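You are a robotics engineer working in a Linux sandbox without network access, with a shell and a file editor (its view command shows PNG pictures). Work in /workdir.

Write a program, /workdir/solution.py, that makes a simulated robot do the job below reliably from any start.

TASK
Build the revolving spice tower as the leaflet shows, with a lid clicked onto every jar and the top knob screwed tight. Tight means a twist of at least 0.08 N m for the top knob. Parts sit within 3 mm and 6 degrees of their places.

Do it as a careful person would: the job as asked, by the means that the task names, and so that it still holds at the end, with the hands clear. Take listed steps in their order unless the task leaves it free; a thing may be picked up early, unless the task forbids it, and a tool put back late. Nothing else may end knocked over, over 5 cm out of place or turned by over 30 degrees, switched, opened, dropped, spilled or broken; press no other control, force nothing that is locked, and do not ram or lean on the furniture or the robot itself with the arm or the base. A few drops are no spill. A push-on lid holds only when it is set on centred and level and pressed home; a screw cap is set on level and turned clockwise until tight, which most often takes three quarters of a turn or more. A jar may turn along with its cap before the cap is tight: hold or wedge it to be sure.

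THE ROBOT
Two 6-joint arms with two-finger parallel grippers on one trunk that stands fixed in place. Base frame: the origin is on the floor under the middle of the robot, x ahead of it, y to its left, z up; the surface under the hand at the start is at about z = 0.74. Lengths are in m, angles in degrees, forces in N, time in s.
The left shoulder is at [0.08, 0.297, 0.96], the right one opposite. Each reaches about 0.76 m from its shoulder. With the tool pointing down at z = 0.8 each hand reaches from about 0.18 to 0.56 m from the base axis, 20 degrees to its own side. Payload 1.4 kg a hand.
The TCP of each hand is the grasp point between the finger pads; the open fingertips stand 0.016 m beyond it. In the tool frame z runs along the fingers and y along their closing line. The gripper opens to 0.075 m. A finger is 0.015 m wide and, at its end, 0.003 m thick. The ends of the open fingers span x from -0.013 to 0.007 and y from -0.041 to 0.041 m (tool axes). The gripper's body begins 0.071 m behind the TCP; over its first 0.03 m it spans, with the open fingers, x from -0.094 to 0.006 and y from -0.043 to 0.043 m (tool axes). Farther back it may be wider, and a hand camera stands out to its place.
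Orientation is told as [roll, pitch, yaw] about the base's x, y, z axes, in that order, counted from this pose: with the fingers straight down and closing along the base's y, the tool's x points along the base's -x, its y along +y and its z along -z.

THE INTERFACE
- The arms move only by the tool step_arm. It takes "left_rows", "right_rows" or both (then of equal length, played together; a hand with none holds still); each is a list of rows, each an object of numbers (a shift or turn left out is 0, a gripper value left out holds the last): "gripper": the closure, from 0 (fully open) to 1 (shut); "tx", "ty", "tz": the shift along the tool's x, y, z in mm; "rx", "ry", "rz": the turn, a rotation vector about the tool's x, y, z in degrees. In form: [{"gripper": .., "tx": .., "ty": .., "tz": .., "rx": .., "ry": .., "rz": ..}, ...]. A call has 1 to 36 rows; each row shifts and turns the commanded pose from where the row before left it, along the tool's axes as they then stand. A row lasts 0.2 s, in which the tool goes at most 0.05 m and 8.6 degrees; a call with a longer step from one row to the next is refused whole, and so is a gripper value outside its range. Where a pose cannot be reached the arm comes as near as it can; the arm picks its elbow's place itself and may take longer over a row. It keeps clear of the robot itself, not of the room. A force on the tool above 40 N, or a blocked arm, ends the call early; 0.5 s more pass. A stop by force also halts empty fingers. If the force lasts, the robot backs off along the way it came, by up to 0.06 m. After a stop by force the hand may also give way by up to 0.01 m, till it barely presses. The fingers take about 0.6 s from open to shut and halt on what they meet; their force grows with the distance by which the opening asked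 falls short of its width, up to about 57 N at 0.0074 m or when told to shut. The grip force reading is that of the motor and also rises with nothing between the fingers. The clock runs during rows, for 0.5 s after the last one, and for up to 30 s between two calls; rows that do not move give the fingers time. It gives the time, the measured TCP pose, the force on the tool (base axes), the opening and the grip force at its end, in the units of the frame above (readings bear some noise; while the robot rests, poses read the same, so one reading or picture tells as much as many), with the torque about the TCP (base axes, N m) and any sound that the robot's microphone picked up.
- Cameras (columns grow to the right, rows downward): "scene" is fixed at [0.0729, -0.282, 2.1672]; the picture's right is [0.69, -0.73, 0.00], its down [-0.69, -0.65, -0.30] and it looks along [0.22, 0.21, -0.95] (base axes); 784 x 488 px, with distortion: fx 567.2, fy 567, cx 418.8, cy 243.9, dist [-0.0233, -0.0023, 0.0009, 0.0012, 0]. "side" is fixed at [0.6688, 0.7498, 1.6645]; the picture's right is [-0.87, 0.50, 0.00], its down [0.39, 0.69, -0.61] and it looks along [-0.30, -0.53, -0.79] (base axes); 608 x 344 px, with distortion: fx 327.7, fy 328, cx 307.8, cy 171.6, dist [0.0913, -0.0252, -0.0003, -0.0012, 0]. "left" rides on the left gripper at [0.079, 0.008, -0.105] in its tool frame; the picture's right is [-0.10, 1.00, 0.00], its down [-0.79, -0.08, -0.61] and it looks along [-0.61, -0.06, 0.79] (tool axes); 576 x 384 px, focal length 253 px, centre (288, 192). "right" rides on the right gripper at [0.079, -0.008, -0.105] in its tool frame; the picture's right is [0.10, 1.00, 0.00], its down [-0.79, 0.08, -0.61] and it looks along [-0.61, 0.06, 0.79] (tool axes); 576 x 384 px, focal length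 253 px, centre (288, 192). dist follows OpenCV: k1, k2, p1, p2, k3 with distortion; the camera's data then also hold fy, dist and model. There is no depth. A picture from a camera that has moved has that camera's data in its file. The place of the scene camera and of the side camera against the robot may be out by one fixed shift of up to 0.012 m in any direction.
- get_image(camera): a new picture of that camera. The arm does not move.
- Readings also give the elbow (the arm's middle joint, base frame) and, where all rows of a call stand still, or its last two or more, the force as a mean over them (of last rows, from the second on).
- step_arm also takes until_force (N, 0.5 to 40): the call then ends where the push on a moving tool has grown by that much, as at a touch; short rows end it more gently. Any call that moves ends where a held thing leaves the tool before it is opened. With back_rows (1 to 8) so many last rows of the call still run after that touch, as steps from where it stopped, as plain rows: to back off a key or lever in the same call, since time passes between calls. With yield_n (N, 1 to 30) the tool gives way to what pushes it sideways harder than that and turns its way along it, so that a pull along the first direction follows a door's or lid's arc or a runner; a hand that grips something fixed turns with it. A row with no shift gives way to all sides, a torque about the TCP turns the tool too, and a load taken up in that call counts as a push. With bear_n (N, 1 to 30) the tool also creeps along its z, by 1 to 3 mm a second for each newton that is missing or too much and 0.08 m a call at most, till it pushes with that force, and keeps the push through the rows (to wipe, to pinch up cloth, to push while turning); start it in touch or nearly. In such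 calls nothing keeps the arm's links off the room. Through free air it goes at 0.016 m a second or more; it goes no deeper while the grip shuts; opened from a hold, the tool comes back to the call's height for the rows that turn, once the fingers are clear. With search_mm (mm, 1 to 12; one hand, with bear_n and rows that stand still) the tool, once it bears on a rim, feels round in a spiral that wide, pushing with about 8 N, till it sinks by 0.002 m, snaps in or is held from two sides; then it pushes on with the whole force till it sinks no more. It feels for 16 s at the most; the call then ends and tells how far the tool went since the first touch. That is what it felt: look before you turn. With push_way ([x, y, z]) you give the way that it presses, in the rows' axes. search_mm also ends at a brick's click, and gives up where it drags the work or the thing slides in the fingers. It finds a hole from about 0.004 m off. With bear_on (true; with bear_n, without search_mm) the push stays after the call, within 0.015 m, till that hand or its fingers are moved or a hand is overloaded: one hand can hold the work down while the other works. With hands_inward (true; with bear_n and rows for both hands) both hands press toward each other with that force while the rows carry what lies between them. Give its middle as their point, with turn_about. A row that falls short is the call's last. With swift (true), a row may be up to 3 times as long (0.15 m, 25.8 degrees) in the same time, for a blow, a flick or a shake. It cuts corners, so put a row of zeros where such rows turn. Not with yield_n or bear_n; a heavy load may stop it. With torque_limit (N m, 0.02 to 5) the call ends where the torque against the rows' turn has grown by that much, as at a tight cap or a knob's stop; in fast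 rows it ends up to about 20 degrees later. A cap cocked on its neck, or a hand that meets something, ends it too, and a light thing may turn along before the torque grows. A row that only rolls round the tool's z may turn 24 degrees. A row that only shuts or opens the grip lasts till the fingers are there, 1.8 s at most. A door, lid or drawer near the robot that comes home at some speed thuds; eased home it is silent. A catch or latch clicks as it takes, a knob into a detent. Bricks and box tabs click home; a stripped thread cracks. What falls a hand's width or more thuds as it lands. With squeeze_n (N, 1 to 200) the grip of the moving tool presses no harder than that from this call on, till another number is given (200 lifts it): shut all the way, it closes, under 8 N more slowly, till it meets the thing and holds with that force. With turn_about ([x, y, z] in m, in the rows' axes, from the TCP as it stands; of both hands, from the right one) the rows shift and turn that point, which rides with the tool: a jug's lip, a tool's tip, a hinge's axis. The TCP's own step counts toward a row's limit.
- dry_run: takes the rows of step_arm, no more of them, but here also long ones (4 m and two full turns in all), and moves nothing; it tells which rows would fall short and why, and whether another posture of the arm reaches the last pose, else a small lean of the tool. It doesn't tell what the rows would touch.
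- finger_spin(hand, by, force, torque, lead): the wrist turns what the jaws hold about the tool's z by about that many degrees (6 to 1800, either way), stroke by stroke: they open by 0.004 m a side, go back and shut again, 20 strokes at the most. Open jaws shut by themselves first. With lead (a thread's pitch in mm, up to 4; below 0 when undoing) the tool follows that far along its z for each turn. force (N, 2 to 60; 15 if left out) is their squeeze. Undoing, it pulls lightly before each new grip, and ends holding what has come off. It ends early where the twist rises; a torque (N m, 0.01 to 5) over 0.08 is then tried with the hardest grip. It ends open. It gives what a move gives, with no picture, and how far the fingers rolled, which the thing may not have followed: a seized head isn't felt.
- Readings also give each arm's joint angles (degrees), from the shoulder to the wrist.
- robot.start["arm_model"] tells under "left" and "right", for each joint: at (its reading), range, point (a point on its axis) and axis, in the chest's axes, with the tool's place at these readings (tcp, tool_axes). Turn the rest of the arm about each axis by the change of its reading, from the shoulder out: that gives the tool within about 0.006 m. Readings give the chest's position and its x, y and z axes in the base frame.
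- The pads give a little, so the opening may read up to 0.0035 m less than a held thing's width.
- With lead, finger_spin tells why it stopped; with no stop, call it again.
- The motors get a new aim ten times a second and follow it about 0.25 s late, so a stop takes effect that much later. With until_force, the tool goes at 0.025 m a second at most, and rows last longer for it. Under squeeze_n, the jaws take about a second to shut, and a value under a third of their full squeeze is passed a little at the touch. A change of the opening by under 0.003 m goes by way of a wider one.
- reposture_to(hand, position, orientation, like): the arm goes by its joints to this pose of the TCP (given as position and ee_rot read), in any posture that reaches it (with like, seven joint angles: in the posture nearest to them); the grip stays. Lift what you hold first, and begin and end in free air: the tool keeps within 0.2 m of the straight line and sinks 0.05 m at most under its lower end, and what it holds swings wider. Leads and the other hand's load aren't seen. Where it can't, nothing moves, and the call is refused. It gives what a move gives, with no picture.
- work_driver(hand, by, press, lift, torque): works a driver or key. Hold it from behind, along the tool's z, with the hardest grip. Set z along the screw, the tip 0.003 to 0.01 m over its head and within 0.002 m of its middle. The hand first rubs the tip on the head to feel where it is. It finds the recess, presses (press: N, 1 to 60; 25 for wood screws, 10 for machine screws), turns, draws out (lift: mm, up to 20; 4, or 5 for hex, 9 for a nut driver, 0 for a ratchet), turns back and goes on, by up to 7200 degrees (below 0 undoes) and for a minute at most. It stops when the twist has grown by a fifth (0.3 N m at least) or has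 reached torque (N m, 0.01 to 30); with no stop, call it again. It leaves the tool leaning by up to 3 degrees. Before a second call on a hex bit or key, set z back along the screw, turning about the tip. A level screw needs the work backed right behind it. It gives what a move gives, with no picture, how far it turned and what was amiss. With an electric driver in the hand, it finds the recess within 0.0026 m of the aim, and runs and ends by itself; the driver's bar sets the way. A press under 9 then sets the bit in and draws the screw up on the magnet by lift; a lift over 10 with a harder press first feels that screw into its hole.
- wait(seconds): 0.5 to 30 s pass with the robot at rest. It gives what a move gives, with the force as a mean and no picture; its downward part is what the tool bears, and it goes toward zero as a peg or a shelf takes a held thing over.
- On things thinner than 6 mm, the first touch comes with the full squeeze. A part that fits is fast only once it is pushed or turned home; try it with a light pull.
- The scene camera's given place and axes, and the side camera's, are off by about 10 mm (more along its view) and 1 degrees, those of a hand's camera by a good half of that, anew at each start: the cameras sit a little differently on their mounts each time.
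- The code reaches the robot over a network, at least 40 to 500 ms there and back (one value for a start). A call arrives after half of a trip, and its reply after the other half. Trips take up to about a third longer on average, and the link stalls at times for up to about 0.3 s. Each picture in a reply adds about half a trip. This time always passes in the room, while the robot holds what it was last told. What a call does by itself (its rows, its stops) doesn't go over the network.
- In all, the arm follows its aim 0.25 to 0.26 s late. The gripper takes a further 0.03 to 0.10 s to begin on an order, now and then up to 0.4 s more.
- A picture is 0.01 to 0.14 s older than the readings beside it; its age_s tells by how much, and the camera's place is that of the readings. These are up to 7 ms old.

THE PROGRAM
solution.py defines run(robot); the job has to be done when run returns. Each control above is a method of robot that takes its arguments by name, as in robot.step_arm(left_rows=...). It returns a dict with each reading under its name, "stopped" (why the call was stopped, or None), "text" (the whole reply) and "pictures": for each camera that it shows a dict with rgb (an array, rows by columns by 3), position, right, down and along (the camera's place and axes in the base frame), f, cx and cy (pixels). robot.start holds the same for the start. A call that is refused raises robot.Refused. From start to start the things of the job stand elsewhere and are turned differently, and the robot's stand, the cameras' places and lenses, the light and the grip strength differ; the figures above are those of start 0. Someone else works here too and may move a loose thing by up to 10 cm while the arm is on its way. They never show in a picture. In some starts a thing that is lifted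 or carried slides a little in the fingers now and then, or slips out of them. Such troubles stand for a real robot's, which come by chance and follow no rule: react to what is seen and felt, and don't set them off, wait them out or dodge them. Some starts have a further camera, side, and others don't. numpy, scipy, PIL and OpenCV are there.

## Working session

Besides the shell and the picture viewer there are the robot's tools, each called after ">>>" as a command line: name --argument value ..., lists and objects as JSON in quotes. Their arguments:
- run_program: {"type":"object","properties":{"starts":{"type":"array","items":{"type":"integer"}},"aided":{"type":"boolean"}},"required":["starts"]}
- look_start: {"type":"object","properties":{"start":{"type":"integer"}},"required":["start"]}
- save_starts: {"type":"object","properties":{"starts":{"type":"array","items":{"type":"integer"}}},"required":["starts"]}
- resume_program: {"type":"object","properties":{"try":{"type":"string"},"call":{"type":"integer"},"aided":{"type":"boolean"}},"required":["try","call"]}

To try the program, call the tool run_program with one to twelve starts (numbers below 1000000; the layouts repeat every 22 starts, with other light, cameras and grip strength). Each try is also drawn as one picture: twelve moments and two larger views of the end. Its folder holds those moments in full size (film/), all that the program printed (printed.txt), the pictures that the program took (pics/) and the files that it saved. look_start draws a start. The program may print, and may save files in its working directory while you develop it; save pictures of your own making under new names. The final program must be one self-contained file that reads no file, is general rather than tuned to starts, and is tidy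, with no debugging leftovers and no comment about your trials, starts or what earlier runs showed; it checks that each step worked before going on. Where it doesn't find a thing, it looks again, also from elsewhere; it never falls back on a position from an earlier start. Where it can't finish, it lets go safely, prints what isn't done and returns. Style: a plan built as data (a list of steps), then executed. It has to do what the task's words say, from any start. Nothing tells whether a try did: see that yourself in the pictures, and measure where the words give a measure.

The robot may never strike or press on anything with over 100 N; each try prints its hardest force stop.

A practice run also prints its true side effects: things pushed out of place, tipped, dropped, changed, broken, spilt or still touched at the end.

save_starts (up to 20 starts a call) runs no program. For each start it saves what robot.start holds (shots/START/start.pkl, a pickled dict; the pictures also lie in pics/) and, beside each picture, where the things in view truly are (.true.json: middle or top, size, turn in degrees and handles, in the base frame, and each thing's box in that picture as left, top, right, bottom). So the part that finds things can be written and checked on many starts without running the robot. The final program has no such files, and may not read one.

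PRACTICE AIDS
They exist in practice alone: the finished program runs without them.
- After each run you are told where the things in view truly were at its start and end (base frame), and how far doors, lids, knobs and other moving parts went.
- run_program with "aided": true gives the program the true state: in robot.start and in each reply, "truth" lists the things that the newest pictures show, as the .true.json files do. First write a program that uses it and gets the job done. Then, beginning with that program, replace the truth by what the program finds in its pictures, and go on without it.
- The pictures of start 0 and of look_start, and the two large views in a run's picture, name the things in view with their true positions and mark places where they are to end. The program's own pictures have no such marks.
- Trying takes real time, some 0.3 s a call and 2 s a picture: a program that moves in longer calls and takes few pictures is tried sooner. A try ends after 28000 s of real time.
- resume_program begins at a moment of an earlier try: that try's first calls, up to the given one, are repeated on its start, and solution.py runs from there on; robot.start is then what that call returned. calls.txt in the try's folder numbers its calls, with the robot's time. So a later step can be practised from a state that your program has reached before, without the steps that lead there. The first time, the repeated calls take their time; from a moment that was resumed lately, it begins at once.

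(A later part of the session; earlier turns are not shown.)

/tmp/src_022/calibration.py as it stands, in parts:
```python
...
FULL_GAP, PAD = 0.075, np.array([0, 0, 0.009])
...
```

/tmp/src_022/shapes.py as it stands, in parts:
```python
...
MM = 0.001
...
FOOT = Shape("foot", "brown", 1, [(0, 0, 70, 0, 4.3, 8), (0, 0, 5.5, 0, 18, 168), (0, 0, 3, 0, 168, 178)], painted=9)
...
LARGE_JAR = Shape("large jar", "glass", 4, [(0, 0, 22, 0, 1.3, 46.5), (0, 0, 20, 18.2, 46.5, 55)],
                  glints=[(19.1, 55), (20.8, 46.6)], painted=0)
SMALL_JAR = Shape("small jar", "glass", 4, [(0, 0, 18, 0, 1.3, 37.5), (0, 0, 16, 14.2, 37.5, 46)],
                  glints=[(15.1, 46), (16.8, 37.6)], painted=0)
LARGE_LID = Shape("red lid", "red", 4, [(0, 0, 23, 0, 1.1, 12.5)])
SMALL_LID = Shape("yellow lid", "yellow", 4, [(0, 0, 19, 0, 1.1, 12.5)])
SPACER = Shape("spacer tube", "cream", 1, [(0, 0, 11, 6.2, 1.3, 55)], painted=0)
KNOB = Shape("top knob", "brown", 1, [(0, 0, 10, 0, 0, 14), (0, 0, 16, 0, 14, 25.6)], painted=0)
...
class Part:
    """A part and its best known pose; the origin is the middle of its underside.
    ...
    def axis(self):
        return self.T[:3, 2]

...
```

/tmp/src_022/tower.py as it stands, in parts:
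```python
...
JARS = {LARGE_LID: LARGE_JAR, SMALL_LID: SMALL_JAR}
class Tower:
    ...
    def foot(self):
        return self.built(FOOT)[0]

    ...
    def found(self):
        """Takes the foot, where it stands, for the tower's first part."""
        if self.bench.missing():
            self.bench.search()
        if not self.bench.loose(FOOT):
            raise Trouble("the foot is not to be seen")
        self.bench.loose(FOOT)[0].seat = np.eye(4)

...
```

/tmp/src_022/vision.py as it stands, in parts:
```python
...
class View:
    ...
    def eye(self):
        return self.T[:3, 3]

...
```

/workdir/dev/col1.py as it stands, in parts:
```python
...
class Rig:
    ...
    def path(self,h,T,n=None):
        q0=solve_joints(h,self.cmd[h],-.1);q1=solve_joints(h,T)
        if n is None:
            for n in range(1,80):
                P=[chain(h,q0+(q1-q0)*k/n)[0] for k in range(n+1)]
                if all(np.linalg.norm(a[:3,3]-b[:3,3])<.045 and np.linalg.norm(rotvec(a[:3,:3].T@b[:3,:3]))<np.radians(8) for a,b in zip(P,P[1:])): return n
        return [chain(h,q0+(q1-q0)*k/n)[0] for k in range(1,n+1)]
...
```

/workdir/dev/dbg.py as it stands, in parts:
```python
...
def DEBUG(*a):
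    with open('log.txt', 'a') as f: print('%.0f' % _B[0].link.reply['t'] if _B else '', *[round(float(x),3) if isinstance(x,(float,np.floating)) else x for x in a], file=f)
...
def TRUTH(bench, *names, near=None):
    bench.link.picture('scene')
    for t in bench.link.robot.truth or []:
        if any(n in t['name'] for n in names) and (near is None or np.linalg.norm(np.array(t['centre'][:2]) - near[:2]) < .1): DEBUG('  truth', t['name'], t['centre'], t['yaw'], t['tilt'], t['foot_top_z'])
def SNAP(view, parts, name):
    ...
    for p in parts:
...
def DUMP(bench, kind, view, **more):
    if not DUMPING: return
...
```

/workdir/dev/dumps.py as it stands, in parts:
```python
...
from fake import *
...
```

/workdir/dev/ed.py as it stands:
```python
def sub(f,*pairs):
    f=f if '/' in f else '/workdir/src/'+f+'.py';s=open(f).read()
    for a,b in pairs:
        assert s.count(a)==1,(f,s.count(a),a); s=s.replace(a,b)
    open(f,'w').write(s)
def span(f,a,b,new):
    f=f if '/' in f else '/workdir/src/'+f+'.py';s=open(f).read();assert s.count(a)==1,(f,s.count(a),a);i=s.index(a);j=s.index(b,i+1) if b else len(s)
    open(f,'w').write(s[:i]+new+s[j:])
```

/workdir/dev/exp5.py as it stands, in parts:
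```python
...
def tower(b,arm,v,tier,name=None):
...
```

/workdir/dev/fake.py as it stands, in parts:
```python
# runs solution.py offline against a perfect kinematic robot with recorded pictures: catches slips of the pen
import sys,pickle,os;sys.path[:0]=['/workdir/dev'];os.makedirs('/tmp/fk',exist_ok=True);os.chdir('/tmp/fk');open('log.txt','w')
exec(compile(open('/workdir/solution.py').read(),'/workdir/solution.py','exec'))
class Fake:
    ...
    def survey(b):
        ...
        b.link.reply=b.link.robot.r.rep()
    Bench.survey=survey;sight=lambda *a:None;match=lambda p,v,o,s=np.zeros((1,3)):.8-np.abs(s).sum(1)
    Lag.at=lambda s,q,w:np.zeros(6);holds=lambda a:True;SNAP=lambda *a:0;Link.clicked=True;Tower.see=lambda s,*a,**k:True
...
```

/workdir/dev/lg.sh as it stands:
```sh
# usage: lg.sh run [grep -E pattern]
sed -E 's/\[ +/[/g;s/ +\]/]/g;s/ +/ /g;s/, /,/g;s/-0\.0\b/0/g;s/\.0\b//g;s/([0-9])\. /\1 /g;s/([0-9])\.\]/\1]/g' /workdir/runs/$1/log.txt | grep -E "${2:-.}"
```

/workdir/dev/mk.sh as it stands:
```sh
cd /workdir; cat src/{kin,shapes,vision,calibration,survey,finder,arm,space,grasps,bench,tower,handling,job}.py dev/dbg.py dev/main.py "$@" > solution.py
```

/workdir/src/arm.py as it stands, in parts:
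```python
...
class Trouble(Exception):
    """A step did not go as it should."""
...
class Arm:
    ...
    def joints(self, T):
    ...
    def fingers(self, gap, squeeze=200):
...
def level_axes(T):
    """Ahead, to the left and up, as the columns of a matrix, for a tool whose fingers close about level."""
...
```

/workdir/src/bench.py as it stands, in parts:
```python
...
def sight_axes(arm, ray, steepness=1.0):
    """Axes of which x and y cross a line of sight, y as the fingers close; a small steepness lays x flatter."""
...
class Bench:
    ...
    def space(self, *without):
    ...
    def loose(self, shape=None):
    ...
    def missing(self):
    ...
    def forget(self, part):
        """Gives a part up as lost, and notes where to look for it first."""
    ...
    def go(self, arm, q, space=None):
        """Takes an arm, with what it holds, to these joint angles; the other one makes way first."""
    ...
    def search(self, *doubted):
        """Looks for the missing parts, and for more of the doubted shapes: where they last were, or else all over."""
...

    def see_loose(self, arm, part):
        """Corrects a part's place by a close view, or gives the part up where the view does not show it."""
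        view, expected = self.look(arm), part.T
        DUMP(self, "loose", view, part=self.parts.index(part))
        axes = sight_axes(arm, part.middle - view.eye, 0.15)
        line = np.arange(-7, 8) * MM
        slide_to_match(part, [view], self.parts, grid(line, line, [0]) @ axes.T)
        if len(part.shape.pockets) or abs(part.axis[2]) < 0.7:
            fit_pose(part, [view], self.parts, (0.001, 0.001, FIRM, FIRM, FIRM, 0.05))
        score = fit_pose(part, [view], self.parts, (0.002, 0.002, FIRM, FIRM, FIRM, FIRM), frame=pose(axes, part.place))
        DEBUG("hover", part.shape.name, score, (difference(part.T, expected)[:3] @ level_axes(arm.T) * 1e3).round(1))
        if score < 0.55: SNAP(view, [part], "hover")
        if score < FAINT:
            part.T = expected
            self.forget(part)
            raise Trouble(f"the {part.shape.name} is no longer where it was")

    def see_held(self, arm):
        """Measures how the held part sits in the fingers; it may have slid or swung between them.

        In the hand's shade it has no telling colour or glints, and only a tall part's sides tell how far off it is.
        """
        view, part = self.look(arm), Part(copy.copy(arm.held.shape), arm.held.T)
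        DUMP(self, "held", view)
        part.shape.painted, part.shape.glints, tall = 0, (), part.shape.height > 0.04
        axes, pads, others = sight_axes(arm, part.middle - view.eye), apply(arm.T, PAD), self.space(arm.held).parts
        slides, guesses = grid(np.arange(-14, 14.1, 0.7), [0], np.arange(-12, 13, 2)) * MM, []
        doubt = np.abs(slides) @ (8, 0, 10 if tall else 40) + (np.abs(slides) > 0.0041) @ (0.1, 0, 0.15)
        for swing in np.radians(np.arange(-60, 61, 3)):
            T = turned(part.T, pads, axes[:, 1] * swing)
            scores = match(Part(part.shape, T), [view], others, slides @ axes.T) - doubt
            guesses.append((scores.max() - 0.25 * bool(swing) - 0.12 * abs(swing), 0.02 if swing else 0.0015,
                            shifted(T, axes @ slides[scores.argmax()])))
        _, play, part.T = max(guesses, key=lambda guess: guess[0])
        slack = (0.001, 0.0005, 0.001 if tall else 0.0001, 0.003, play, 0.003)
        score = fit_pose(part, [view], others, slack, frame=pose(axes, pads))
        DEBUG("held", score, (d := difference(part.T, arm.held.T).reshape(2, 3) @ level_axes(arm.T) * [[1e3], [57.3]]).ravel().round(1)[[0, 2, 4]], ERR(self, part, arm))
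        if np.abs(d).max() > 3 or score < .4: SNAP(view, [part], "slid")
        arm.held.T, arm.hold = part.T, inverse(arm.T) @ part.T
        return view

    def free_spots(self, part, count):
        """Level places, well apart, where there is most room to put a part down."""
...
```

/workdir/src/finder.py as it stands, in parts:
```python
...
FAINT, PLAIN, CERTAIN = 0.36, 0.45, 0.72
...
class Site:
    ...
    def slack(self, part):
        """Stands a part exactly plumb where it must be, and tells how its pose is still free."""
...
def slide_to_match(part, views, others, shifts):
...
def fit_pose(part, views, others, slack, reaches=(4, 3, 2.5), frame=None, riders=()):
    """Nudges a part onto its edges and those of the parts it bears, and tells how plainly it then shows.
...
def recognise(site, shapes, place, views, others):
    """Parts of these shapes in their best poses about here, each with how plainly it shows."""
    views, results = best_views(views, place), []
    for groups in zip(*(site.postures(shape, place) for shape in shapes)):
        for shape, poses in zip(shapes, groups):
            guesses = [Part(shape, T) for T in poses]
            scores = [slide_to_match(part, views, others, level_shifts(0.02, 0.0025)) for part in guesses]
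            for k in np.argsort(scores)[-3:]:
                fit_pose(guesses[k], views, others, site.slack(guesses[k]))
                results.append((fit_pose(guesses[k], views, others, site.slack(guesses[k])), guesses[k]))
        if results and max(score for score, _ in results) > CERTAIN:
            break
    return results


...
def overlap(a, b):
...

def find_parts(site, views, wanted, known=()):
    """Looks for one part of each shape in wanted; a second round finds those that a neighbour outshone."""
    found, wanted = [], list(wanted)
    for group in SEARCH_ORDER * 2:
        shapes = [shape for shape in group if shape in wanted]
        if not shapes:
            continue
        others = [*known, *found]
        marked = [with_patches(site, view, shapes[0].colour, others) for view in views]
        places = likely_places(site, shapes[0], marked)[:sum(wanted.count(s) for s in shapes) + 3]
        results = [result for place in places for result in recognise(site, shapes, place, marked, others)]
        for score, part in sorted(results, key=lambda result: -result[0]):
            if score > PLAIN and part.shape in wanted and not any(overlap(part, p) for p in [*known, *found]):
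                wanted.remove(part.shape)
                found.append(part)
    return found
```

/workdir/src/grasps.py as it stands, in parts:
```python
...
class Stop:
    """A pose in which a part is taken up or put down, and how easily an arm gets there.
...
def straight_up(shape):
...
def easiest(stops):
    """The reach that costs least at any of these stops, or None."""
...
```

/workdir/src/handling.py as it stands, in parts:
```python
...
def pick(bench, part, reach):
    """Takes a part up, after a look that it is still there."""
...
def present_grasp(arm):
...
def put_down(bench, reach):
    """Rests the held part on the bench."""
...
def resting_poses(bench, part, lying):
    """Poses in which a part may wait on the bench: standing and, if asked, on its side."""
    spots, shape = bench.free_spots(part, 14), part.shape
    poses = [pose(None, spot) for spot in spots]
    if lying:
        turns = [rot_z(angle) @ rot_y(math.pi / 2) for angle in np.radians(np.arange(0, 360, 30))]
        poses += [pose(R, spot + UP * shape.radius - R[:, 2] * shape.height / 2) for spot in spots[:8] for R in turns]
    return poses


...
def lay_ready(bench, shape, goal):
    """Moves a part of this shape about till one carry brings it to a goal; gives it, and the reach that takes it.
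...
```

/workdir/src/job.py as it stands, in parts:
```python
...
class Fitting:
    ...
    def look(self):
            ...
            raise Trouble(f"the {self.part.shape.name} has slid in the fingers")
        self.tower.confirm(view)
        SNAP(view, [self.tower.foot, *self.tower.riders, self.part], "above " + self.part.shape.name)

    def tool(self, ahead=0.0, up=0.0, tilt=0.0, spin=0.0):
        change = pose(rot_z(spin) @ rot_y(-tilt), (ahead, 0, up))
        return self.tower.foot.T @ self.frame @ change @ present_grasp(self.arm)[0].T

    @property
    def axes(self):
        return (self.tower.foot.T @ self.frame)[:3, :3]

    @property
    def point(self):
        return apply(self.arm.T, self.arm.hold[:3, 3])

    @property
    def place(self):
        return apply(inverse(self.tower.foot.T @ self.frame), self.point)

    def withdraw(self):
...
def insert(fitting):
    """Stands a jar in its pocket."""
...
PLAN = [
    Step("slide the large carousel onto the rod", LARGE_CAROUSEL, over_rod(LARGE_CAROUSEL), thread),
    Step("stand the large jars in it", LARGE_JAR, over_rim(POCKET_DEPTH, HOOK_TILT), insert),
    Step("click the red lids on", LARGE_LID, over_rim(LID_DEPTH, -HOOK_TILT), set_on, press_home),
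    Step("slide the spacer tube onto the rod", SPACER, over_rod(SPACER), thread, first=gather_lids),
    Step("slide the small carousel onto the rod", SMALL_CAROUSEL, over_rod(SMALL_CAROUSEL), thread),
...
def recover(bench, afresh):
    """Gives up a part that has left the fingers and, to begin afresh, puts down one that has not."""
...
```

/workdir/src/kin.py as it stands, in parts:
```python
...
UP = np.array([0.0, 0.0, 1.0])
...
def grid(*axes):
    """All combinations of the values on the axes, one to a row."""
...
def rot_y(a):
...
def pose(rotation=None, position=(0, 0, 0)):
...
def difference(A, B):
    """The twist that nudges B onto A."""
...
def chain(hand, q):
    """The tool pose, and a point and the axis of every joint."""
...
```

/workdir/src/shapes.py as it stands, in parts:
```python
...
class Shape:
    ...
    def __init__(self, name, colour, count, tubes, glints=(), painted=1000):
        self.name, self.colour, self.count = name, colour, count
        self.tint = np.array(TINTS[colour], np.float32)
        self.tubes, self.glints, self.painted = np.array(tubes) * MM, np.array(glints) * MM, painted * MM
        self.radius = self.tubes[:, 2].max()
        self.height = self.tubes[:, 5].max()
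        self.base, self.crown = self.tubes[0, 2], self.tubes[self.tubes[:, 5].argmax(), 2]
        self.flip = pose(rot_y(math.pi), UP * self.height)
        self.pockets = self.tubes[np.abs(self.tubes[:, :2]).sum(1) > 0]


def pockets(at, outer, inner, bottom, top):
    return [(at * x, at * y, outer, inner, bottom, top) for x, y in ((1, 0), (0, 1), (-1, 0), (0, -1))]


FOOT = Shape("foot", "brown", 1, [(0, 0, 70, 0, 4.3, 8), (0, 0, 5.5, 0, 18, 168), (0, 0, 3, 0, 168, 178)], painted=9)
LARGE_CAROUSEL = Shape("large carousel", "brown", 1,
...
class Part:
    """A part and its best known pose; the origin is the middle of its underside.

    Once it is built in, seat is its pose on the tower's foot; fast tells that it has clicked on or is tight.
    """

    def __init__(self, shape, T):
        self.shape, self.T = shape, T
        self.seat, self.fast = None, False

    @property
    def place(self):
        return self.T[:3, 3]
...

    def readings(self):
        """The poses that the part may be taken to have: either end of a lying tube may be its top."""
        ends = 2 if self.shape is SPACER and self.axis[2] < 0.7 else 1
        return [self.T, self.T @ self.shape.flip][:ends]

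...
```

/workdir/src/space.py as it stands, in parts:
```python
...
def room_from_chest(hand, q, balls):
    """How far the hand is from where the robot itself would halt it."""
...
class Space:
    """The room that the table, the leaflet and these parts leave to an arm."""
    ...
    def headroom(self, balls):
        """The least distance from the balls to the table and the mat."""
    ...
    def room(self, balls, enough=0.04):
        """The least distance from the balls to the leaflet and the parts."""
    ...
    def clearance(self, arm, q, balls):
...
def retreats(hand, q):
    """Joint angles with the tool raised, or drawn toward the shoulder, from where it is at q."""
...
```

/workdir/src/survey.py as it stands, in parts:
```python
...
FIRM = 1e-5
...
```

```bash
cd /workdir; cat > /tmp/e.py <<'E'
import sys;sys.path.insert(0,'/workdir/dev')
from ed import *
sub('shapes',('''        self.pockets = self.tubes[np.abs(self.tubes[:, :2]).sum(1) > 0]
''','''        self.pockets = self.tubes[np.abs(self.tubes[:, :2]).sum(1) > 0]

    def dulled(self, shaded=False):
        """The shape as it is judged from close by: without glints, and in the shade without its colour."""
        shape = copy.copy(self)
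        shape.glints, shape.painted = (), 0 if shaded else self.painted
        return shape
'''),('''    Once it is built in, seat is its pose on the tower's foot; fast tells that it has clicked on or is tight.
''','''    rivals are other poses that a close view has yet to rule out. Once the part is built in, seat is its pose
    on the tower's foot; fast tells that it has clicked on or is tight.
'''),('''        self.shape, self.T = shape, T
''','''        self.shape, self.T, self.rivals = shape, T, []
'''),('''    def readings(self):''','''    @property
    def upside_down(self):
        return self.axis[2] < -0.7

    def readings(self):'''))
sub('finder',('''                results.append((fit_pose(guesses[k], views, others, site.slack(guesses[k])), guesses[k]))
''','''                score = fit_pose(guesses[k], views, others, site.slack(guesses[k]))
                results.append((score - 0.15 * guesses[k].upside_down, guesses[k]))
'''),('''def find_parts(''','''def rival_poses(part, others, disturbed):
    """The poses that a part may be in after all: as it was also made out, or end for end if it lies or was disturbed."""
    poses = [part.T]
    for other in (part, *others):
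        if other.shape is part.shape and part.shape.radius < 0.05 and overlap(part, other):
            ends = [other.T, other.T @ part.shape.flip][:2 if disturbed or other.axis[2] < 0.7 else 1]
            for T in ends:
                agreements = np.array(poses)[:, :3, 2] @ T[:3, 2]
                if (np.abs(agreements) if part.shape is SPACER else agreements).max() < 0.85:
                    poses.append(T)
    return poses[1:]


def find_parts('''),('''                wanted.remove(part.shape)
''','''                part.rivals = rival_poses(part, [other for mark, other in results if mark > score - 0.12], bool(known))
                wanted.remove(part.shape)
'''),('''        results = [result for place in places for result in recognise(site, shapes, place, marked, others)]
        for score, part in sorted(results, key=lambda result: -result[0]):
''','''        results = sorted((result for place in places for result in recognise(site, shapes, place, marked, others)),
                         key=lambda result: -result[0])
        for score, part in results:
'''))
span('bench','    def see_loose(','    def see_held(','''    def see_loose(self, arm, part):
        """Corrects a part's pose by a close view, or gives the part up where the view does not show it."""
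        view, others = self.look(arm), self.space(part).parts
        DUMP(self, "loose", view, part=self.parts.index(part))
        axes, line = sight_axes(arm, part.middle - view.eye, 0.15), np.arange(-7, 8) * MM
        guesses, scores = [Part(part.shape.dulled(), T) for T in (part.T, *part.rivals)], []
        for guess in guesses:
            slide_to_match(guess, [view], others, grid(line, line, [0]) @ axes.T)
            if len(part.shape.pockets) or abs(guess.axis[2]) < 0.7:
                fit_pose(guess, [view], others, (0.001, 0.001, FIRM, FIRM, FIRM, 0.05))
            score = fit_pose(guess, [view], others, (0.002, 0.002, FIRM, FIRM, FIRM, FIRM), frame=pose(axes, guess.place))
            scores.append(score - 0.05 * guess.upside_down)
        best = np.argmax(scores)
        DEBUG("hover", part.shape.name, scores[best], (difference(guesses[best].T, part.T)[:3] @ level_axes(arm.T) * 1e3).round(1), *["%.2f@%.2f" % (s, g.axis[2]) for s, g in zip(scores, guesses) if part.rivals])
        if scores[0] < 0.55: SNAP(view, [guesses[best]], "hover")
        if scores[best] < FAINT:
            self.forget(part)
            raise Trouble(f"the {part.shape.name} is no longer where it was")
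        part.T, part.rivals = guesses[best].T, []
        if best:
            raise Trouble(f"the {part.shape.name} lies otherwise than it seemed to")

''')
sub('bench',('''Part(copy.copy(arm.held.shape), arm.held.T)''','''Part(arm.held.shape.dulled(shaded=True), arm.held.T)'''),
('''        part.shape.painted, part.shape.glints, tall = 0, (), part.shape.height > 0.04
''','''        tall = part.shape.height > 0.04
'''),('''        In the hand's shade it has no telling colour or glints, and only a tall part's sides tell how far off it is.''','''        Only a tall part's sides tell how far it is from the camera.'''))
E
python3 /tmp/e.py; cat > dev/exp10.py <<'E'

_rest = resting_poses
def turn_over(bench, part, over):
    global resting_poses
    spot = bench.free_spots(part, 14)[0]
    def goal(arm, p, options):
        return Stop(arm, bench.space(p), pose(None, spot) @ (p.shape.flip if over else np.eye(4)), options, straight_up(p.shape), 0 if p is part else np.inf)
    resting_poses = lambda b, p, lying: _rest(b, p, lying or p is part)
    try:
        p, take = lay_ready(bench, part.shape, goal)
    finally: resting_poses = _rest
    pick(bench, p, take)
    put_down(bench, easiest([goal(take.arm, p, present_grasp(take.arm))]))
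def execute(tower, step):
    if step is not PLAN[0]: return
    bench = tower.bench; CAP[0] = 1100
    bench.survey(); tower.found()
    near = lambda shape: min(bench.loose(shape), key=lambda p: np.linalg.norm(p.place[:2] - (.45, .25 * np.sign(p.place[1]))) - p.axis[2])
    rng = np.random.default_rng(int(abs(tower.foot.place[1]) * 1e6))
    shapes = [LARGE_LID, SMALL_LID, [LARGE_JAR, SMALL_JAR][rng.integers(2)], KNOB]; turned_ = []
    for shape in shapes:
        try:
            DEBUG('##### over', shape.name); p = near(shape); turn_over(bench, p, True); turned_.append(p)
        except (Trouble, AttributeError) as t:
            DEBUG('TROUBLE', t); recover(bench, True)
    for p in turned_: DEBUG('  was', p.shape.name, p.middle, p.axis); bench.forget(p)
    known = list(bench.parts); bench.search(); TRUTH(bench, 'jar', 'knob')
    for p in turned_:
        q = [q for q in bench.parts if q not in known and q.shape is p.shape]
        if p.shape in JARS or not q:
            for x in q: bench.parts.remove(x)
            bench.parts.append(p)
        else: p = q[0]
        for _ in range(2):
            try:
                DEBUG('##### back', p.shape.name); turn_over(bench, p, False); break
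            except (Trouble, AttributeError) as t:
                DEBUG('TROUBLE', t); recover(bench, True)
                if p not in bench.parts: break
    for shape in [SMALL_JAR, LARGE_LID, LARGE_JAR, SPACER, SMALL_LID, KNOB]:
        try:
            if not bench.loose(shape): continue
            DEBUG('##### drop', shape.name); part = near(shape); spot = bench.free_spots(part, 14)[1]
            goal = lambda arm, p, options: Stop(arm, bench.space(p), pose(rot_y(.3), spot + UP * .09), options, straight_up(p.shape), 0 if p is part else np.inf)
            p, take = lay_ready(bench, shape, goal); pick(bench, p, take); arm = take.arm
            bench.go(arm, arm.joints(easiest([goal(arm, p, present_grasp(arm))]).T)); arm.fingers(FULL_GAP)
            DEBUG('  dropped at', spot); recover(bench, False); bench.search(); TRUTH(bench, 'jar', 'knob', 'tube', near=spot)
            if bench.missing(): bench.search()
        except (Trouble, AttributeError) as t:
            DEBUG('TROUBLE', t); recover(bench, True)
    raise Trouble('done')
stand_down = lambda bench: None
E
sed -i 's/^Arm.T=.*//' dev/dumps.py; bash dev/mk.sh dev/exp10.py; timeout 550 python3 dev/fake.py 025_start149 p01 | cut -c1-200 | grep -v "descend\|hover\|held\|grip" | head -70
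```

```text
Stopped, since the foot is not to be seen.
Not done: slide the large carousel onto the rod; stand the large jars in it; click the red lids on; slide the spacer tube onto the rod; slide the small carousel onto the rod; stand the small jars in i
0 END
 real 0.021152734756469727
```

```bash
cd /workdir; sed -i 's/bench.survey(); tower.found()/bench.survey(); tower.built(FOOT) or tower.found()/' dev/exp10.py; bash dev/mk.sh dev/exp10.py; sed -i 's/    Bench.survey=survey;/    Bench.search=lambda *a:0;Bench.survey=survey;/' dev/fake.py;  timeout 550 python3 dev/fake.py 025_start149 p01 | cut -c1-200 | grep -v "descend\|hover\|held\|grip" | head -70
```

```text
Stopped, since there is no free way for the right arm.
Not done: slide the large carousel onto the rod; stand the large jars in it; click the red lids on; slide the spacer tube onto the rod; slide the small carousel onto the rod; stand the small jars in i
0 ##### over red lid
0 plan red lid [0.37 0.38 0.74] [-0. -0.  1.] 9.645 [('left', -40, -40, 50), ('right', -124, -34, 56)]
29 plan red lid [ 0.42 -0.15  0.77] [-0.5   0.87 -0.  ] 4.079 [('right', -124, -34, 56)]
65 ##### over yellow lid
65 plan yellow lid [ 0.46 -0.2   0.75] [-0. -0.  1.] 9.473 [('right', 56, 56, -34), ('right', -124, -34, 56)]
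93 plan yellow lid [ 0.42 -0.19  0.77] [-0. -1. -0.] 3.629 [('right', -124, -34, 56)]
125 ##### over small jar
125 plan small jar [ 0.37 -0.35  0.75] [-0.  0.  1.] 9.989 [('right', -36, -36, 54), ('left', -120, -30, 60)]
154 plan small jar [0.42 0.2  0.77] [-0. -1. -0.] 4.302 [('left', -120, -30, 60)]
192 ##### over top knob
192 plan top knob [ 0.32 -0.28  0.74] [ 0. -0.  1.] 10.35 [('right', -40, -40, 50), ('right', -128, -38, 52)]
222 plan top knob [ 0.41 -0.29  0.77] [-0.5   0.87 -0.  ] 3.949 [('right', -128, -38, 52)]
249   was red lid [0.46 0.26 0.76] [-0. -0. -1.]
249 FORGET red lid [0.46 0.26 0.76]
249   was yellow lid [ 0.42 -0.2   0.76] [ 0.  0. -1.]
249 FORGET yellow lid [ 0.42 -0.2   0.76]
249   was small jar [0.56 0.42 0.76] [-0.  0. -1.]
249 FORGET small jar [0.56 0.42 0.79]
249   was top knob [ 0.52 -0.4   0.76] [ 0.  0. -1.]
249 FORGET top knob [ 0.52 -0.4   0.77]
249 ##### back red lid
249 plan red lid [0.46 0.26 0.76] [-0. -0. -1.] 9.037 [('left', -124, 56, -34), ('right', -32, 58, -32)]
281 plan red lid [0.46 0.27 0.77] [-0.5  -0.87 -0.  ] 3.383 [('right', -32, 58, -32)]
320 ##### back yellow lid
320 touch yellow lid right [-14.  58.  76.   1.  96.   4.] [30.97 -4.12  1.24] 45.0 [-60.05  24.87   0.  ]
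330 FORGET yellow lid [ 0.62 -0.45  0.75]
340 touch yellow lid right [-5. 57. 77.  1. 91.  0.] [31.23 -0.95  1.24] 45.0 [-64.44   8.48   0.  ]
345 FORGET yellow lid [ 0.63 -0.36  0.75]
356 touch yellow lid right [ -5.  29. 129. -18.  92.   1.] [31.58 -1.12  0.86] 40.0 [-64.44   8.48   0.  ]
361 FORGET yellow lid [ 0.45 -0.34  0.75]
371 plan spacer tube [0.32 0.2  0.74] [-0. -0.  1.] 6.689 [('left', 16, 16, 16), ('right', 12, 12, 12)]
402 plan spacer tube [ 0.42 -0.04  0.75] [ 0. -0.  1.] 4.078 [('right', 12, 12, 12)]
424 TROUBLE the yellow lid is out of reach
435 ##### back yellow lid
435 plan spacer tube [ 0.46 -0.26  0.75] [0. 0. 1.] 4.077 [('right', 12, 12, 12)]
444 TROUBLE the yellow lid is out of reach
454 ##### back small jar
454 plan small jar [0.56 0.42 0.79] [-0.  0. -1.] 9.959 [('left', -124, 56, -34), ('left', 60, -30, 60)]
487 plan small jar [0.45 0.24 0.77] [ 0.5   0.87 -0.  ] 3.794 [('left', 60, -30, 60)]
520 ##### back top knob
520 plan top knob [ 0.52 -0.4   0.77] [ 0.  0. -1.] 11.22 [('right', -128, 52, -39), ('right', 56, -34, 56)]
552 plan top knob [ 0.52 -0.41  0.77] [0. 1. 0.] 4.575 [('right', 56, -34, 56)]
584 ##### drop small jar
584 plan small jar [0.46 0.26 0.75] [-0.  0.  1.] 2.911 [('left', 44, 44, 27)]
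605   dropped at [0.56 0.42 0.74]
605 ##### drop red lid
605 plan red lid [ 0.42 -0.2   0.75] [-0.  0.  1.] 2.878 [('right', 44, 44, 27)]
628   dropped at [ 0.54 -0.52  0.74]
628 ##### drop large jar
628 plan large jar [0.33 0.26 0.74] [-0. -0.  1.] 2.927 [('right', 52, 52, 35)]
644 TROUBLE there is no free way for the right arm
644 END
 real 44.72557234764099
```

```bash
cd /workdir; cat > /tmp/x.py <<'E'

_route = Space.route
def route(self, arm, goal, balls, margin=0.025):
    try: return _route(self, arm, goal, balls, margin)
    except Trouble:
        for q in (arm.q, goal):
            body = self.body(arm, q, balls)
            DEBUG('NOWAY', np.degrees(q).round(), chain(arm.hand,q)[0][:3,3], self.room(body), self.headroom(body), room_from_chest(arm.hand, q, balls), [round(self.clearance(arm, r, balls)*1e3) for r in retreats(arm.hand, q)], [p.place for p in self.parts if p.shape is FOOT])
        raise
Space.route = route
E
bash dev/mk.sh dev/exp10.py /tmp/x.py;  timeout 550 python3 dev/fake.py 025_start149 p01 | cut -c1-250 | grep NOWAY; sed -n 1,22p src/kin.py
```

```text
644 NOWAY [63. 52. 76. -0. 86. -3.] [0.33 0.26 0.84] -0.002 0.05 0.088 [5, -1, 16, 32, 16, 16, 28, 40, 40, 40, 40, 40, 40, 40, 40, 40, 40, 40, 40, 40, 40] [array([ 0.56, -0.07,  0.75])]
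644 NOWAY [-25.  41.  79.  26.  82. -18.] [ 0.55 -0.52  0.87] 0.04 0.085 0.238 [40, 40, 40, 40, 40, 40, 40, 40, 40, 40, 40, 40, 40, 40, 40, 40, 40, 40, 40, 40] [array([ 0.56, -0.07,  0.75])]
644 NOWAY [63. 52. 76. -0. 86. -3.] [0.33 0.26 0.84] -0.002 0.05 0.088 [5, -1, 16, 32, 16, 16, 28, 40, 40, 40, 40, 40, 40, 40, 40, 40, 40, 40, 40, 40, 40] [array([ 0.56, -0.07,  0.75])]
644 NOWAY [-77.  -1. 100.  71.  90.  -2.] [ 0.12 -0.56  1.  ] 0.04 0.275 0.107 [40, 40, 40, 28, 40, 40, 40, 40, 40, 40, 40, 40] [array([ 0.56, -0.07,  0.75])]
import collections
import contextlib
import copy
import functools
import itertools
import math

import cv2
import numpy as np
from scipy.sparse.csgraph import dijkstra
from scipy.spatial.transform import Rotation

# ---------------------------------------------------------------- geometry

UP = np.array([0.0, 0.0, 1.0])
SIDE = {"left": 1.0, "right": -1.0}
UPPER_ARM, FOREARM, FOREARM_KINK = 0.264, math.hypot(0.245, 0.06), math.atan2(0.06, 0.245)
SHOULDER_OUT, WRIST_LINK, HAND_LENGTH, HAND_OFFSET = 0.02, 0.0741, 0.1662, 0.044
JOINT_LOW = np.radians([-148, -88, 26, -88, 2, -118])
JOINT_HIGH = np.radians([173, 118, 175, 88, 178, 118])
```

```bash
cd /workdir; cat > /tmp/e.py <<'E'
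import sys;sys.path.insert(0,'/workdir/dev')
from ed import *
sub('handling',('''    """Poses in which a part may wait on the bench: standing and, if asked, on its side."""''','''    """Poses in which a part may wait on the bench: standing, upside down if it is so now and, if asked, on its side."""'''),
('''    if lying:
        turns''','''    if part.upside_down:
        poses += [T @ shape.flip for T in poses]
    if lying:
        turns'''))
E
python3 /tmp/e.py; bash dev/mk.sh dev/exp10.py;  timeout 550 python3 dev/fake.py 025_start149 p01 | cut -c1-200 | grep -v "descend\|hover\|held\|grip" | grep -A4 "back yellow"
```

```text
320 ##### back yellow lid
320 touch yellow lid right [-14.  58.  76.   1.  96.   4.] [30.97 -4.12  1.24] 45.0 [-60.05  24.87   0.  ]
330 FORGET yellow lid [ 0.62 -0.45  0.75]
340 touch yellow lid right [-5. 57. 77.  1. 91.  0.] [31.23 -0.95  1.24] 45.0 [-64.44   8.48   0.  ]
345 FORGET yellow lid [ 0.63 -0.36  0.75]
--
435 ##### back yellow lid
435 plan spacer tube [ 0.46 -0.26  0.75] [0. 0. 1.] 4.077 [('right', 12, 12, 12)]
444 TROUBLE the yellow lid is out of reach
454 ##### back small jar
454 plan small jar [0.56 0.42 0.79] [-0.  0. -1.] 9.959 [('left', -124, 56, -34), ('left', 60, -30, 60)]
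```

>>> run_program --starts '[154,158,160,171]' --aided true

```text
start 154: the program ran to its end; ended at 772 s after 395 calls; force stops 0; side effects: none; picture: runs/026_start154/film.png
truly, at the start (base frame, m): spice tower foot middle [0.49, 0.09, 0.838], turned -90.0 degrees; large carousel middle [0.521, 0.269, 0.764], turned -2.0 degrees; large spice jar middle [0.281, 0.16, 0.767], turned -78.0 degrees; large spice jar middle [0.367, 0.369, 0.776], turned -16.0 degrees; large spice jar middle [0.276, 0.244, 0.767], turned -97.0 degrees; large spice jar middle [0.554, 0.519, 0.767], turned 14.0 degrees; small carousel middle [0.528, -0.095, 0.78], turned -90.0 degrees; small spice jar middle [0.5, -0.197, 0.772], turned 18.0 degrees; small spice jar middle [0.418, -0.106, 0.772], turned 117.0 degrees; small spice jar middle [0.334, -0.088, 0.772], turned 115.0 degrees; small spice jar middle [0.713, -0.176, 0.763], turned 163.0 degrees; spacer tube middle [0.279, 0.082, 0.75], turned 89.0 degrees; large spice jar lid middle [0.366, 0.567, 0.746], turned -6.0 degrees; large spice jar lid middle [0.714, 0.42, 0.746], turned 68.0 degrees; large spice jar lid middle [0.28, 0.431, 0.746], turned -116.0 degrees; large spice jar lid middle [0.482, 0.387, 0.755], turned 102.0 degrees
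truly, at the end (base frame, m): spice tower foot middle [0.49, 0.09, 0.838], turned -90.0 degrees; large carousel middle [0.521, 0.269, 0.764], turned -2.0 degrees; large spice jar middle [0.281, 0.16, 0.767], turned -78.0 degrees; large spice jar middle [0.315, 0.309, 0.77], turned -96.0 degrees; large spice jar middle [0.276, 0.244, 0.767], turned -97.0 degrees; large spice jar middle [0.554, 0.519, 0.767], turned 14.0 degrees; small carousel middle [0.528, -0.095, 0.78], turned -90.0 degrees; small spice jar middle [0.484, -0.341, 0.758], turned 86.0 degrees; small spice jar middle [0.418, -0.106, 0.772], turned 117.0 degrees; small spice jar middle [0.334, -0.088, 0.772], turned 115.0 degrees; small spice jar middle [0.713, -0.176, 0.763], turned 163.0 degrees; spacer tube middle [0.428, 0.255, 0.776], turned 1.0 degrees; large spice jar lid middle [0.366, 0.567, 0.746], turned -6.0 degrees; large spice jar lid middle [0.714, 0.42, 0.746], turned 68.0 degrees; large spice jar lid middle [0.28, 0.431, 0.746], turned -116.0 degrees; large spice jar lid middle [0.46, -0.231, 0.755], turned -12.0 degrees
Stopped, since done.
Not done: slide the large carousel onto the rod; stand the large jars in it; click the red lids on; slide the spacer tube onto the rod; slide the small carousel onto the rod; stand the small jars in it; click the yellow lids on; screw the top knob tight.

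start 158: the program ran to its end; ended at 953 s after 466 calls; force stops 0; side effects: none; picture: runs/026_start158/film.png
truly, at the start (base frame, m): spice tower foot middle [0.56, -0.026, 0.838], turned 158.0 degrees; large carousel middle [0.578, 0.175, 0.764], turned -90.0 degrees; large spice jar middle [0.335, 0.022, 0.767], turned 37.0 degrees; large spice jar middle [0.323, 0.114, 0.767], turned 1.0 degrees; large spice jar middle [0.317, 0.23, 0.767], turned 40.0 degrees; large spice jar middle [0.419, 0.428, 0.767], turned -158.0 degrees; small carousel middle [0.578, -0.195, 0.78], turned -90.0 degrees; small spice jar middle [0.339, -0.156, 0.767], turned 109.0 degrees; small spice jar middle [0.328, -0.227, 0.763], turned 31.0 degrees; small spice jar middle [0.405, -0.488, 0.763], turned 38.0 degrees; small spice jar middle [0.546, -0.472, 0.763], turned -106.0 degrees; spacer tube middle [0.471, -0.21, 0.776], turned -1.0 degrees; large spice jar lid middle [0.435, 0.122, 0.755], turned 0.0 degrees; large spice jar lid middle [0.57, 0.424, 0.746], turned 2.0 degrees; large spice jar lid middle [0.432, 0.229, 0.755], turned -100.0 degrees; large spice jar lid middle [0.401, 0.31, 0.755], turned 157.0 degrees
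truly, at the end (base frame, m): spice tower foot middle [0.56, -0.026, 0.838], turned 158.0 degrees; large carousel middle [0.578, 0.175, 0.764], turned -90.0 degrees; large spice jar middle [0.335, 0.022, 0.767], turned 37.0 degrees; large spice jar middle [0.323, 0.114, 0.767], turned 1.0 degrees; large spice jar middle [0.427, 0.31, 0.771], turned 90.0 degrees; large spice jar middle [0.419, 0.428, 0.767], turned -158.0 degrees; small carousel middle [0.578, -0.195, 0.78], turned -90.0 degrees; small spice jar middle [0.329, -0.153, 0.763], turned 72.0 degrees; small spice jar middle [0.522, -0.327, 0.767], turned -90.0 degrees; small spice jar middle [0.405, -0.488, 0.763], turned 38.0 degrees; small spice jar middle [0.546, -0.472, 0.763], turned -106.0 degrees; spacer tube middle [0.421, 0.207, 0.776], turned 43.0 degrees; large spice jar lid middle [0.435, 0.122, 0.755], turned 0.0 degrees; large spice jar lid middle [0.57, 0.424, 0.746], turned 2.0 degrees; large spice jar lid middle [0.421, -0.09, 0.755], turned -69.0 degrees; large spice jar lid middle [0.412, -0.011, 0.755], turned 142.0 degrees
Stopped, since done.
Not done: slide the large carousel onto the rod; stand the large jars in it; click the red lids on; slide the spacer tube onto the rod; slide the small carousel onto the rod; stand the small jars in it; click the yellow lids on; screw the top knob tight.

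start 160: the program ran to its end; ended at 857 s after 386 calls; force stops 0; side effects: none; picture: runs/026_start160/film.png
truly, at the start (base frame, m): spice tower foot middle [0.54, -0.06, 0.838], turned -90.0 degrees; large carousel middle [0.533, 0.11, 0.764], turned -7.0 degrees; large spice jar middle [0.345, -0.104, 0.773], turned -96.0 degrees; large spice jar middle [0.454, 0.238, 0.776], turned -33.0 degrees; large spice jar middle [0.74, 0.241, 0.767], turned 16.0 degrees; large spice jar middle [0.328, 0.22, 0.767], turned -173.0 degrees; small carousel middle [0.701, -0.442, 0.777], turned 5.0 degrees; small spice jar middle [0.329, 0.047, 0.763], turned 113.0 degrees; small spice jar middle [0.322, -0.248, 0.763], turned -114.0 degrees; small spice jar middle [0.31, -0.42, 0.758], turned 96.0 degrees; small spice jar middle [0.56, -0.535, 0.763], turned 162.0 degrees; spacer tube middle [0.404, 0.076, 0.776], turned 7.0 degrees; large spice jar lid middle [0.557, 0.292, 0.755], turned -121.0 degrees; large spice jar lid middle [0.336, 0.304, 0.746], turned 0.0 degrees; large spice jar lid middle [0.649, 0.411, 0.746], turned 144.0 degrees; large spice jar lid middle [0.466, 0.329, 0.753], turned -84.0 degrees
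truly, at the end (base frame, m): spice tower foot middle [0.54, -0.06, 0.838], turned -90.0 degrees; large carousel middle [0.533, 0.11, 0.764], turned -7.0 degrees; large spice jar middle [0.345, -0.104, 0.773], turned -96.0 degrees; large spice jar middle [0.55, 0.257, 0.771], turned -90.0 degrees; large spice jar middle [0.74, 0.241, 0.767], turned 16.0 degrees; large spice jar middle [0.328, 0.22, 0.767], turned -173.0 degrees; small carousel middle [0.701, -0.442, 0.777], turned 5.0 degrees; small spice jar middle [0.329, 0.047, 0.763], turned 113.0 degrees; small spice jar middle [0.501, 0.438, 0.763], turned -77.0 degrees; small spice jar middle [0.31, -0.42, 0.758], turned 96.0 degrees; small spice jar middle [0.56, -0.535, 0.763], turned 162.0 degrees; spacer tube middle [0.431, 0.277, 0.759], turned 13.0 degrees; large spice jar lid middle [0.384, 0.419, 0.763], turned -180.0 degrees; large spice jar lid middle [0.335, 0.304, 0.746], turned 0.0 degrees; large spice jar lid middle [0.649, 0.411, 0.746], turned 144.0 degrees; large spice jar lid middle [0.447, -0.319, 0.755], turned 135.0 degrees
Stopped, since done.
Not done: slide the large carousel onto the rod; stand the large jars in it; click the red lids on; slide the spacer tube onto the rod; slide the small carousel onto the rod; stand the small jars in it; click the yellow lids on; screw the top knob tight.

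start 171: the program ran to its end; ended at 962 s after 460 calls; force stops 0; side effects: none; picture: runs/026_start171/film.png
truly, at the start (base frame, m): spice tower foot middle [0.563, -0.069, 0.838], turned -93.0 degrees; large carousel middle [0.578, 0.125, 0.764], turned -90.0 degrees; large spice jar middle [0.379, 0.065, 0.776], turned -124.0 degrees; large spice jar middle [0.339, -0.095, 0.772], turned -78.0 degrees; large spice jar middle [0.331, 0.261, 0.767], turned 54.0 degrees; large spice jar middle [0.43, 0.401, 0.767], turned 172.0 degrees; small carousel middle [0.578, -0.245, 0.78], turned -90.0 degrees; small spice jar middle [0.445, 0.098, 0.772], turned 176.0 degrees; small spice jar middle [0.405, -0.439, 0.772], turned -26.0 degrees; small spice jar middle [0.369, -0.353, 0.772], turned -124.0 degrees; small spice jar middle [0.406, -0.51, 0.763], turned 101.0 degrees; spacer tube middle [0.319, 0.202, 0.767], turned -69.0 degrees; large spice jar lid middle [0.365, 0.383, 0.746], turned 174.0 degrees; large spice jar lid middle [0.61, 0.246, 0.755], turned -3.0 degrees; large spice jar lid middle [0.746, 0.299, 0.746], turned -83.0 degrees; large spice jar lid middle [0.628, 0.323, 0.755], turned 116.0 degrees
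truly, at the end (base frame, m): spice tower foot middle [0.563, -0.069, 0.838], turned -93.0 degrees; large carousel middle [0.578, 0.125, 0.764], turned -90.0 degrees; large spice jar middle [0.379, 0.065, 0.776], turned -124.0 degrees; large spice jar middle [0.338, -0.096, 0.772], turned -79.0 degrees; large spice jar middle [0.559, -0.56, 0.762], turned -88.0 degrees; large spice jar middle [0.43, 0.401, 0.767], turned 172.0 degrees; small carousel middle [0.578, -0.245, 0.78], turned -90.0 degrees; small spice jar middle [0.445, 0.098, 0.772], turned 176.0 degrees; small spice jar middle [0.405, -0.439, 0.772], turned -26.0 degrees; small spice jar middle [0.497, -0.534, 0.758], turned -90.0 degrees; small spice jar middle [0.406, -0.51, 0.763], turned 101.0 degrees; spacer tube middle [0.517, 0.214, 0.759], turned 177.0 degrees; large spice jar lid middle [0.414, -0.175, 0.755], turned 125.0 degrees; large spice jar lid middle [0.61, 0.246, 0.755], turned -3.0 degrees; large spice jar lid middle [0.746, 0.299, 0.746], turned -83.0 degrees; large spice jar lid middle [0.628, 0.323, 0.755], turned 116.0 degrees
Stopped, since done.
Not done: slide the large carousel onto the rod; stand the large jars in it; click the red lids on; slide the spacer tube onto the rod; slide the small carousel onto the rod; stand the small jars in it; click the yellow lids on; screw the top knob tight.
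```

```bash
cd /workdir; for r in 154 158; do echo == $r; bash dev/lg.sh 026_start$r "####|TROUBLE|search [0-9]|  was|truth|dropped|@|plan|thud" | grep -v "truth.* 0 \[" | cut -c1-210; done
```

```text
== 154
75 ##### over red lid
75 plan red lid [0.48 0.39 0.75] [-0 0 1] 11.488 [('left',0,0,0),('right',56,56,-34),('right',-132,-42,48)]
117 plan red lid [0.37 0.05 0.75] [-0 0 1] 9.079 [('right',56,56,-34),('right',-132,-42,48)]
158 plan red lid [0.37 -0.4 0.76] [-0 1 0] 3.477 [('right',-132,-42,48)]
190 ##### over yellow lid
190 plan yellow lid [0.41 -0.17 0.75] [-0 -0 1] 10.083 [('left',56,56,-34),('left',-132,-42,48)]
236 plan yellow lid [0.45 0.5 0.76] [-0.52 0.86 0] 3.909 [('left',-132,-42,48)]
273 ##### over large jar
273 plan large jar [0.37 0.37 0.75] [0 0 1] 9.349 [('left',44,44,-46),('left',-136,-46,44)]
279 TROUBLE the large jar is no longer where it was
279 ##### over top knob
295 search 4 [('large jar',[0.37,0.3,0.749],[0,0,1])] []
295 plan top knob [0.35 0.18 0.75] [0 0 1] 10.815 [('left',56,56,-34),('left',136,46,-44)]
327 plan top knob [0.36 0.42 0.77] [0.86 -0.51 -0] 4.273 [('left',136,46,-44)]
359 TROUBLE something is in the way of the left hand
402 search 7 [('red lid',[0.432,-0.35,0.74],[0,0,1]),('yellow lid',[0.469,0.429,0.749],[0,0,1]),('large jar',[0.372,0.286,0.749],[0,0,1])] []
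402 truth large spice jar lid [0.43,-0.349,0.746] -25 180 [0.74,0.753]
402 ##### back red lid
402 plan red lid [0.44 -0.35 0.75] [0 -0 -1] 9.276 [('right',-128,52,-38),('right',52,-38,52)]
433 plan red lid [0.36 -0.39 0.76] [0.49 0.87 0] 3.761 [('right',52,-38,52)]
475 ##### back yellow lid
475 plan yellow lid [0.47 0.43 0.76] [0 0 -1] 10.084 [('left',-128,52,-38),('left',52,-38,52)]
512 plan yellow lid [0.44 0.51 0.76] [0.53 -0.85 0] 3.878 [('left',52,-38,52)]
544 ##### drop small jar
544 plan small jar [0.5 -0.2 0.75] [-0 -0 1] 2.785 [('right',40,40,23)]
571 dropped at [0.55 -0.35 0.74]
586 search 4 [('small jar',[0.509,-0.344,0.758],[-1,0.06,-0.01])] []
586 truth small spice jar [0.484,-0.341,0.758] 86 90 [0.736,0.78]
586 ##### drop red lid
586 plan red lid [0.43 -0.35 0.74] [-0 0 1] 2.619 [('right',24,24,7)]
604 dropped at [0.47 -0.23 0.75]
618 search 4 [('red lid',[0.461,-0.233,0.749],[0,0,1])] []
618 ##### drop large jar
618 plan large jar [0.37 0.29 0.75] [-0 0 1] 2.565 [('left',16,16,-1)]
625 hover large jar 0.838 [0.5 -1.6 0.1] 0.84@1.00 0.69@-1.00
635 dropped at [0.37 0.31 0.75]
649 search 4 [('large jar',[0.341,0.308,0.771],[-1,0,-0.03])] []
649 truth large spice jar [0.315,0.309,0.77] -96 92 [0.743,0.798]
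649 ##### drop spacer tube
649 plan spacer tube [0.25 0.08 0.75] [1 -0.01 0.02] 3.138 [('left',64,-25,47)]
671 EXTRA {'heard': 'thud'}
672 dropped at [0.39 0.21 0.75]
689 search 4 [('spacer tube',[0.426,0.254,0.749],[0,0,1])] []
689 ##### drop yellow lid
689 plan yellow lid [0.36 -0.26 0.75] [-0 0 1] 2.48 [('right',8,8,-9)]
705 dropped at [0.35 -0.37 0.74]
719 search 4 [('yellow lid',[0.362,-0.37,0.74],[0,0,1])] []
719 ##### drop top knob
719 plan top knob [0.37 0.41 0.77] [0 -0 -1] 8.579 [('left',148,-32,58),('right',60,-30,43)]
754 plan top knob [0.34 -0.18 0.77] [0.86 -0.51 0] 3.536 [('right',60,-30,43)]
772 TROUBLE the top knob is no longer where it was
== 158
76 ##### over red lid
76 plan red lid [0.43 0.23 0.75] [-0 0 1] 9.503 [('left',56,56,-34),('left',-124,-34,56)]
121 plan red lid [0.42 0.2 0.77] [0 1 0] 3.778 [('left',-124,-34,56)]
154 ##### over yellow lid
154 plan yellow lid [0.55 -0.3 0.75] [-0 -0 1] 11.468 [('right',-44,-44,46),('right',-124,-35,56)]
202 plan yellow lid [0.46 -0.34 0.77] [-0.49 0.87 -0] 4.606 [('right',-124,-35,56)]
229 ##### over large jar
229 plan large jar [0.32 0.23 0.74] [-0 0 1] 10.215 [('left',-36,-36,54),('left',-124,-34,56)]
272 plan large jar [0.42 0.18 0.77] [-0 1 0] 3.503 [('left',-124,-34,56)]
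302 ##### over top knob
302 plan top knob [0.41 -0.19 0.75] [0 -0 1] 11.269 [('right',-32,-32,58),('right',-124,-34,56)]
342 plan top knob [0.41 -0.28 0.76] [-0.85 0.53 -0] 5.143 [('right',-124,-34,56)]
423 search 13 [('red lid',[0.42,-0.09,0.749],[0,0,1]),('yellow lid',[0.462,-0.325,0.749],[0,0,1]),('top knob',[0.618,-0.35,0.749],[0,0,1]),('large jar',[0.503,0.309,0.804],[0,0,-1])] []
423 truth large spice jar [0.504,0.308,0.776] -173 180 [0.749,0.804]
423 truth small spice jar [0.339,-0.156,0.767] 109 17 [0.738,0.795]
423 truth large spice jar lid [0.42,-0.09,0.755] 46 180 [0.749,0.762]
423 ##### back red lid
423 plan red lid [0.42 -0.09 0.76] [0 -0 -1] 10.174 [('left',-124,56,-34),('left',56,-34,56)]
465 plan red lid [0.41 0.22 0.77] [0.02 -1 0] 3.752 [('left',56,-34,56)]
498 ##### back yellow lid
498 plan yellow lid [0.46 -0.33 0.76] [0 0 -1] 10.477 [('right',144,-36,54),('right',56,-34,56)]
541 plan yellow lid [0.4 -0.26 0.77] [0.87 -0.49 0] 4.808 [('right',56,-34,56)]
569 ##### back large jar
569 plan large jar [0.5 0.31 0.8] [0 0 -1] 9.329 [('left',-124,56,-34),('left',56,-34,56)]
585 hover large jar 0.584 [3.5 -0.4 1.2] 0.58@-1.00 0.58@1.00
608 plan large jar [0.42 0.24 0.77] [0 -1 0] 3.532 [('left',56,-34,56)]
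642 ##### back top knob
642 plan top knob [0.62 -0.35 0.75] [0 -0 1] 2.682 [('right',32,32,32)]
655 hover top knob 0.638 [5.5 2.1 26.6] 0.36@1.00 0.64@-1.00
655 TROUBLE the top knob lies otherwise than it seemed to
655 ##### back top knob
655 plan top knob [0.62 -0.35 0.78] [-0 -0 -1] 11.295 [('right',-124,56,-34),('right',60,-30,60)]
684 TROUBLE the top knob is no longer where it was
684 ##### drop small jar
703 search 4 [('top knob',[0.39,-0.277,0.749],[0,0,1]),('small jar',[0.329,-0.153,0.74],[0,0,1])] []
703 plan small jar [0.33 -0.23 0.74] [-0 -0 1] 3.184 [('right',36,36,19)]
725 dropped at [0.56 -0.33 0.75]
740 search 4 [('small jar',[0.545,-0.328,0.766],[-1,0.01,-0.01])] []
740 truth small spice jar [0.522,-0.327,0.767] -90 90 [0.745,0.789]
740 ##### drop red lid
740 plan red lid [0.4 0.31 0.75] [-0 0 1] 2.839 [('left',32,32,15)]
759 dropped at [0.42 -0.01 0.75]
787 search 4 [('red lid',[0.413,-0.011,0.749],[0,0,1])] []
787 ##### drop large jar
787 plan large jar [0.5 0.31 0.75] [-0 0 1] 2.674 [('left',28,28,11)]
804 EXTRA {'heard': 'thud'}
806 dropped at [0.48 0.31 0.75]
820 search 4 [('large jar',[0.454,0.311,0.77],[-1,-0.02,-0.02])] []
820 truth large spice jar [0.427,0.31,0.771] 90 90 [0.744,0.798]
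820 ##### drop spacer tube
820 plan spacer tube [0.47 -0.21 0.75] [-0 -0 1] 2.928 [('left',56,56,39)]
848 dropped at [0.42 0.21 0.75]
864 search 4 [('spacer tube',[0.421,0.207,0.749],[0,0,1])] []
864 ##### drop yellow lid
864 plan yellow lid [0.46 -0.33 0.75] [-0 -0 1] 5.19 [('right',0,0,0),('left',44,44,27)]
889 plan yellow lid [0.42 -0.19 0.75] [-0 -0 1] 2.789 [('left',44,44,27)]
922 dropped at [0.54 0.33 0.75]
937 search 4 [('yellow lid',[0.523,0.329,0.749],[0,0,1])] []
937 ##### drop top knob
937 plan top knob [0.39 -0.28 0.75] [-0 -0 1] 3.166 [('left',60,60,43)]
952 hover top knob 0.6 [-9.7 10.4 19.2] 0.31@1.00 0.15@-1.00 0.60@-0.08 0.40@0.08
952 TROUBLE the top knob lies otherwise than it seemed to
```

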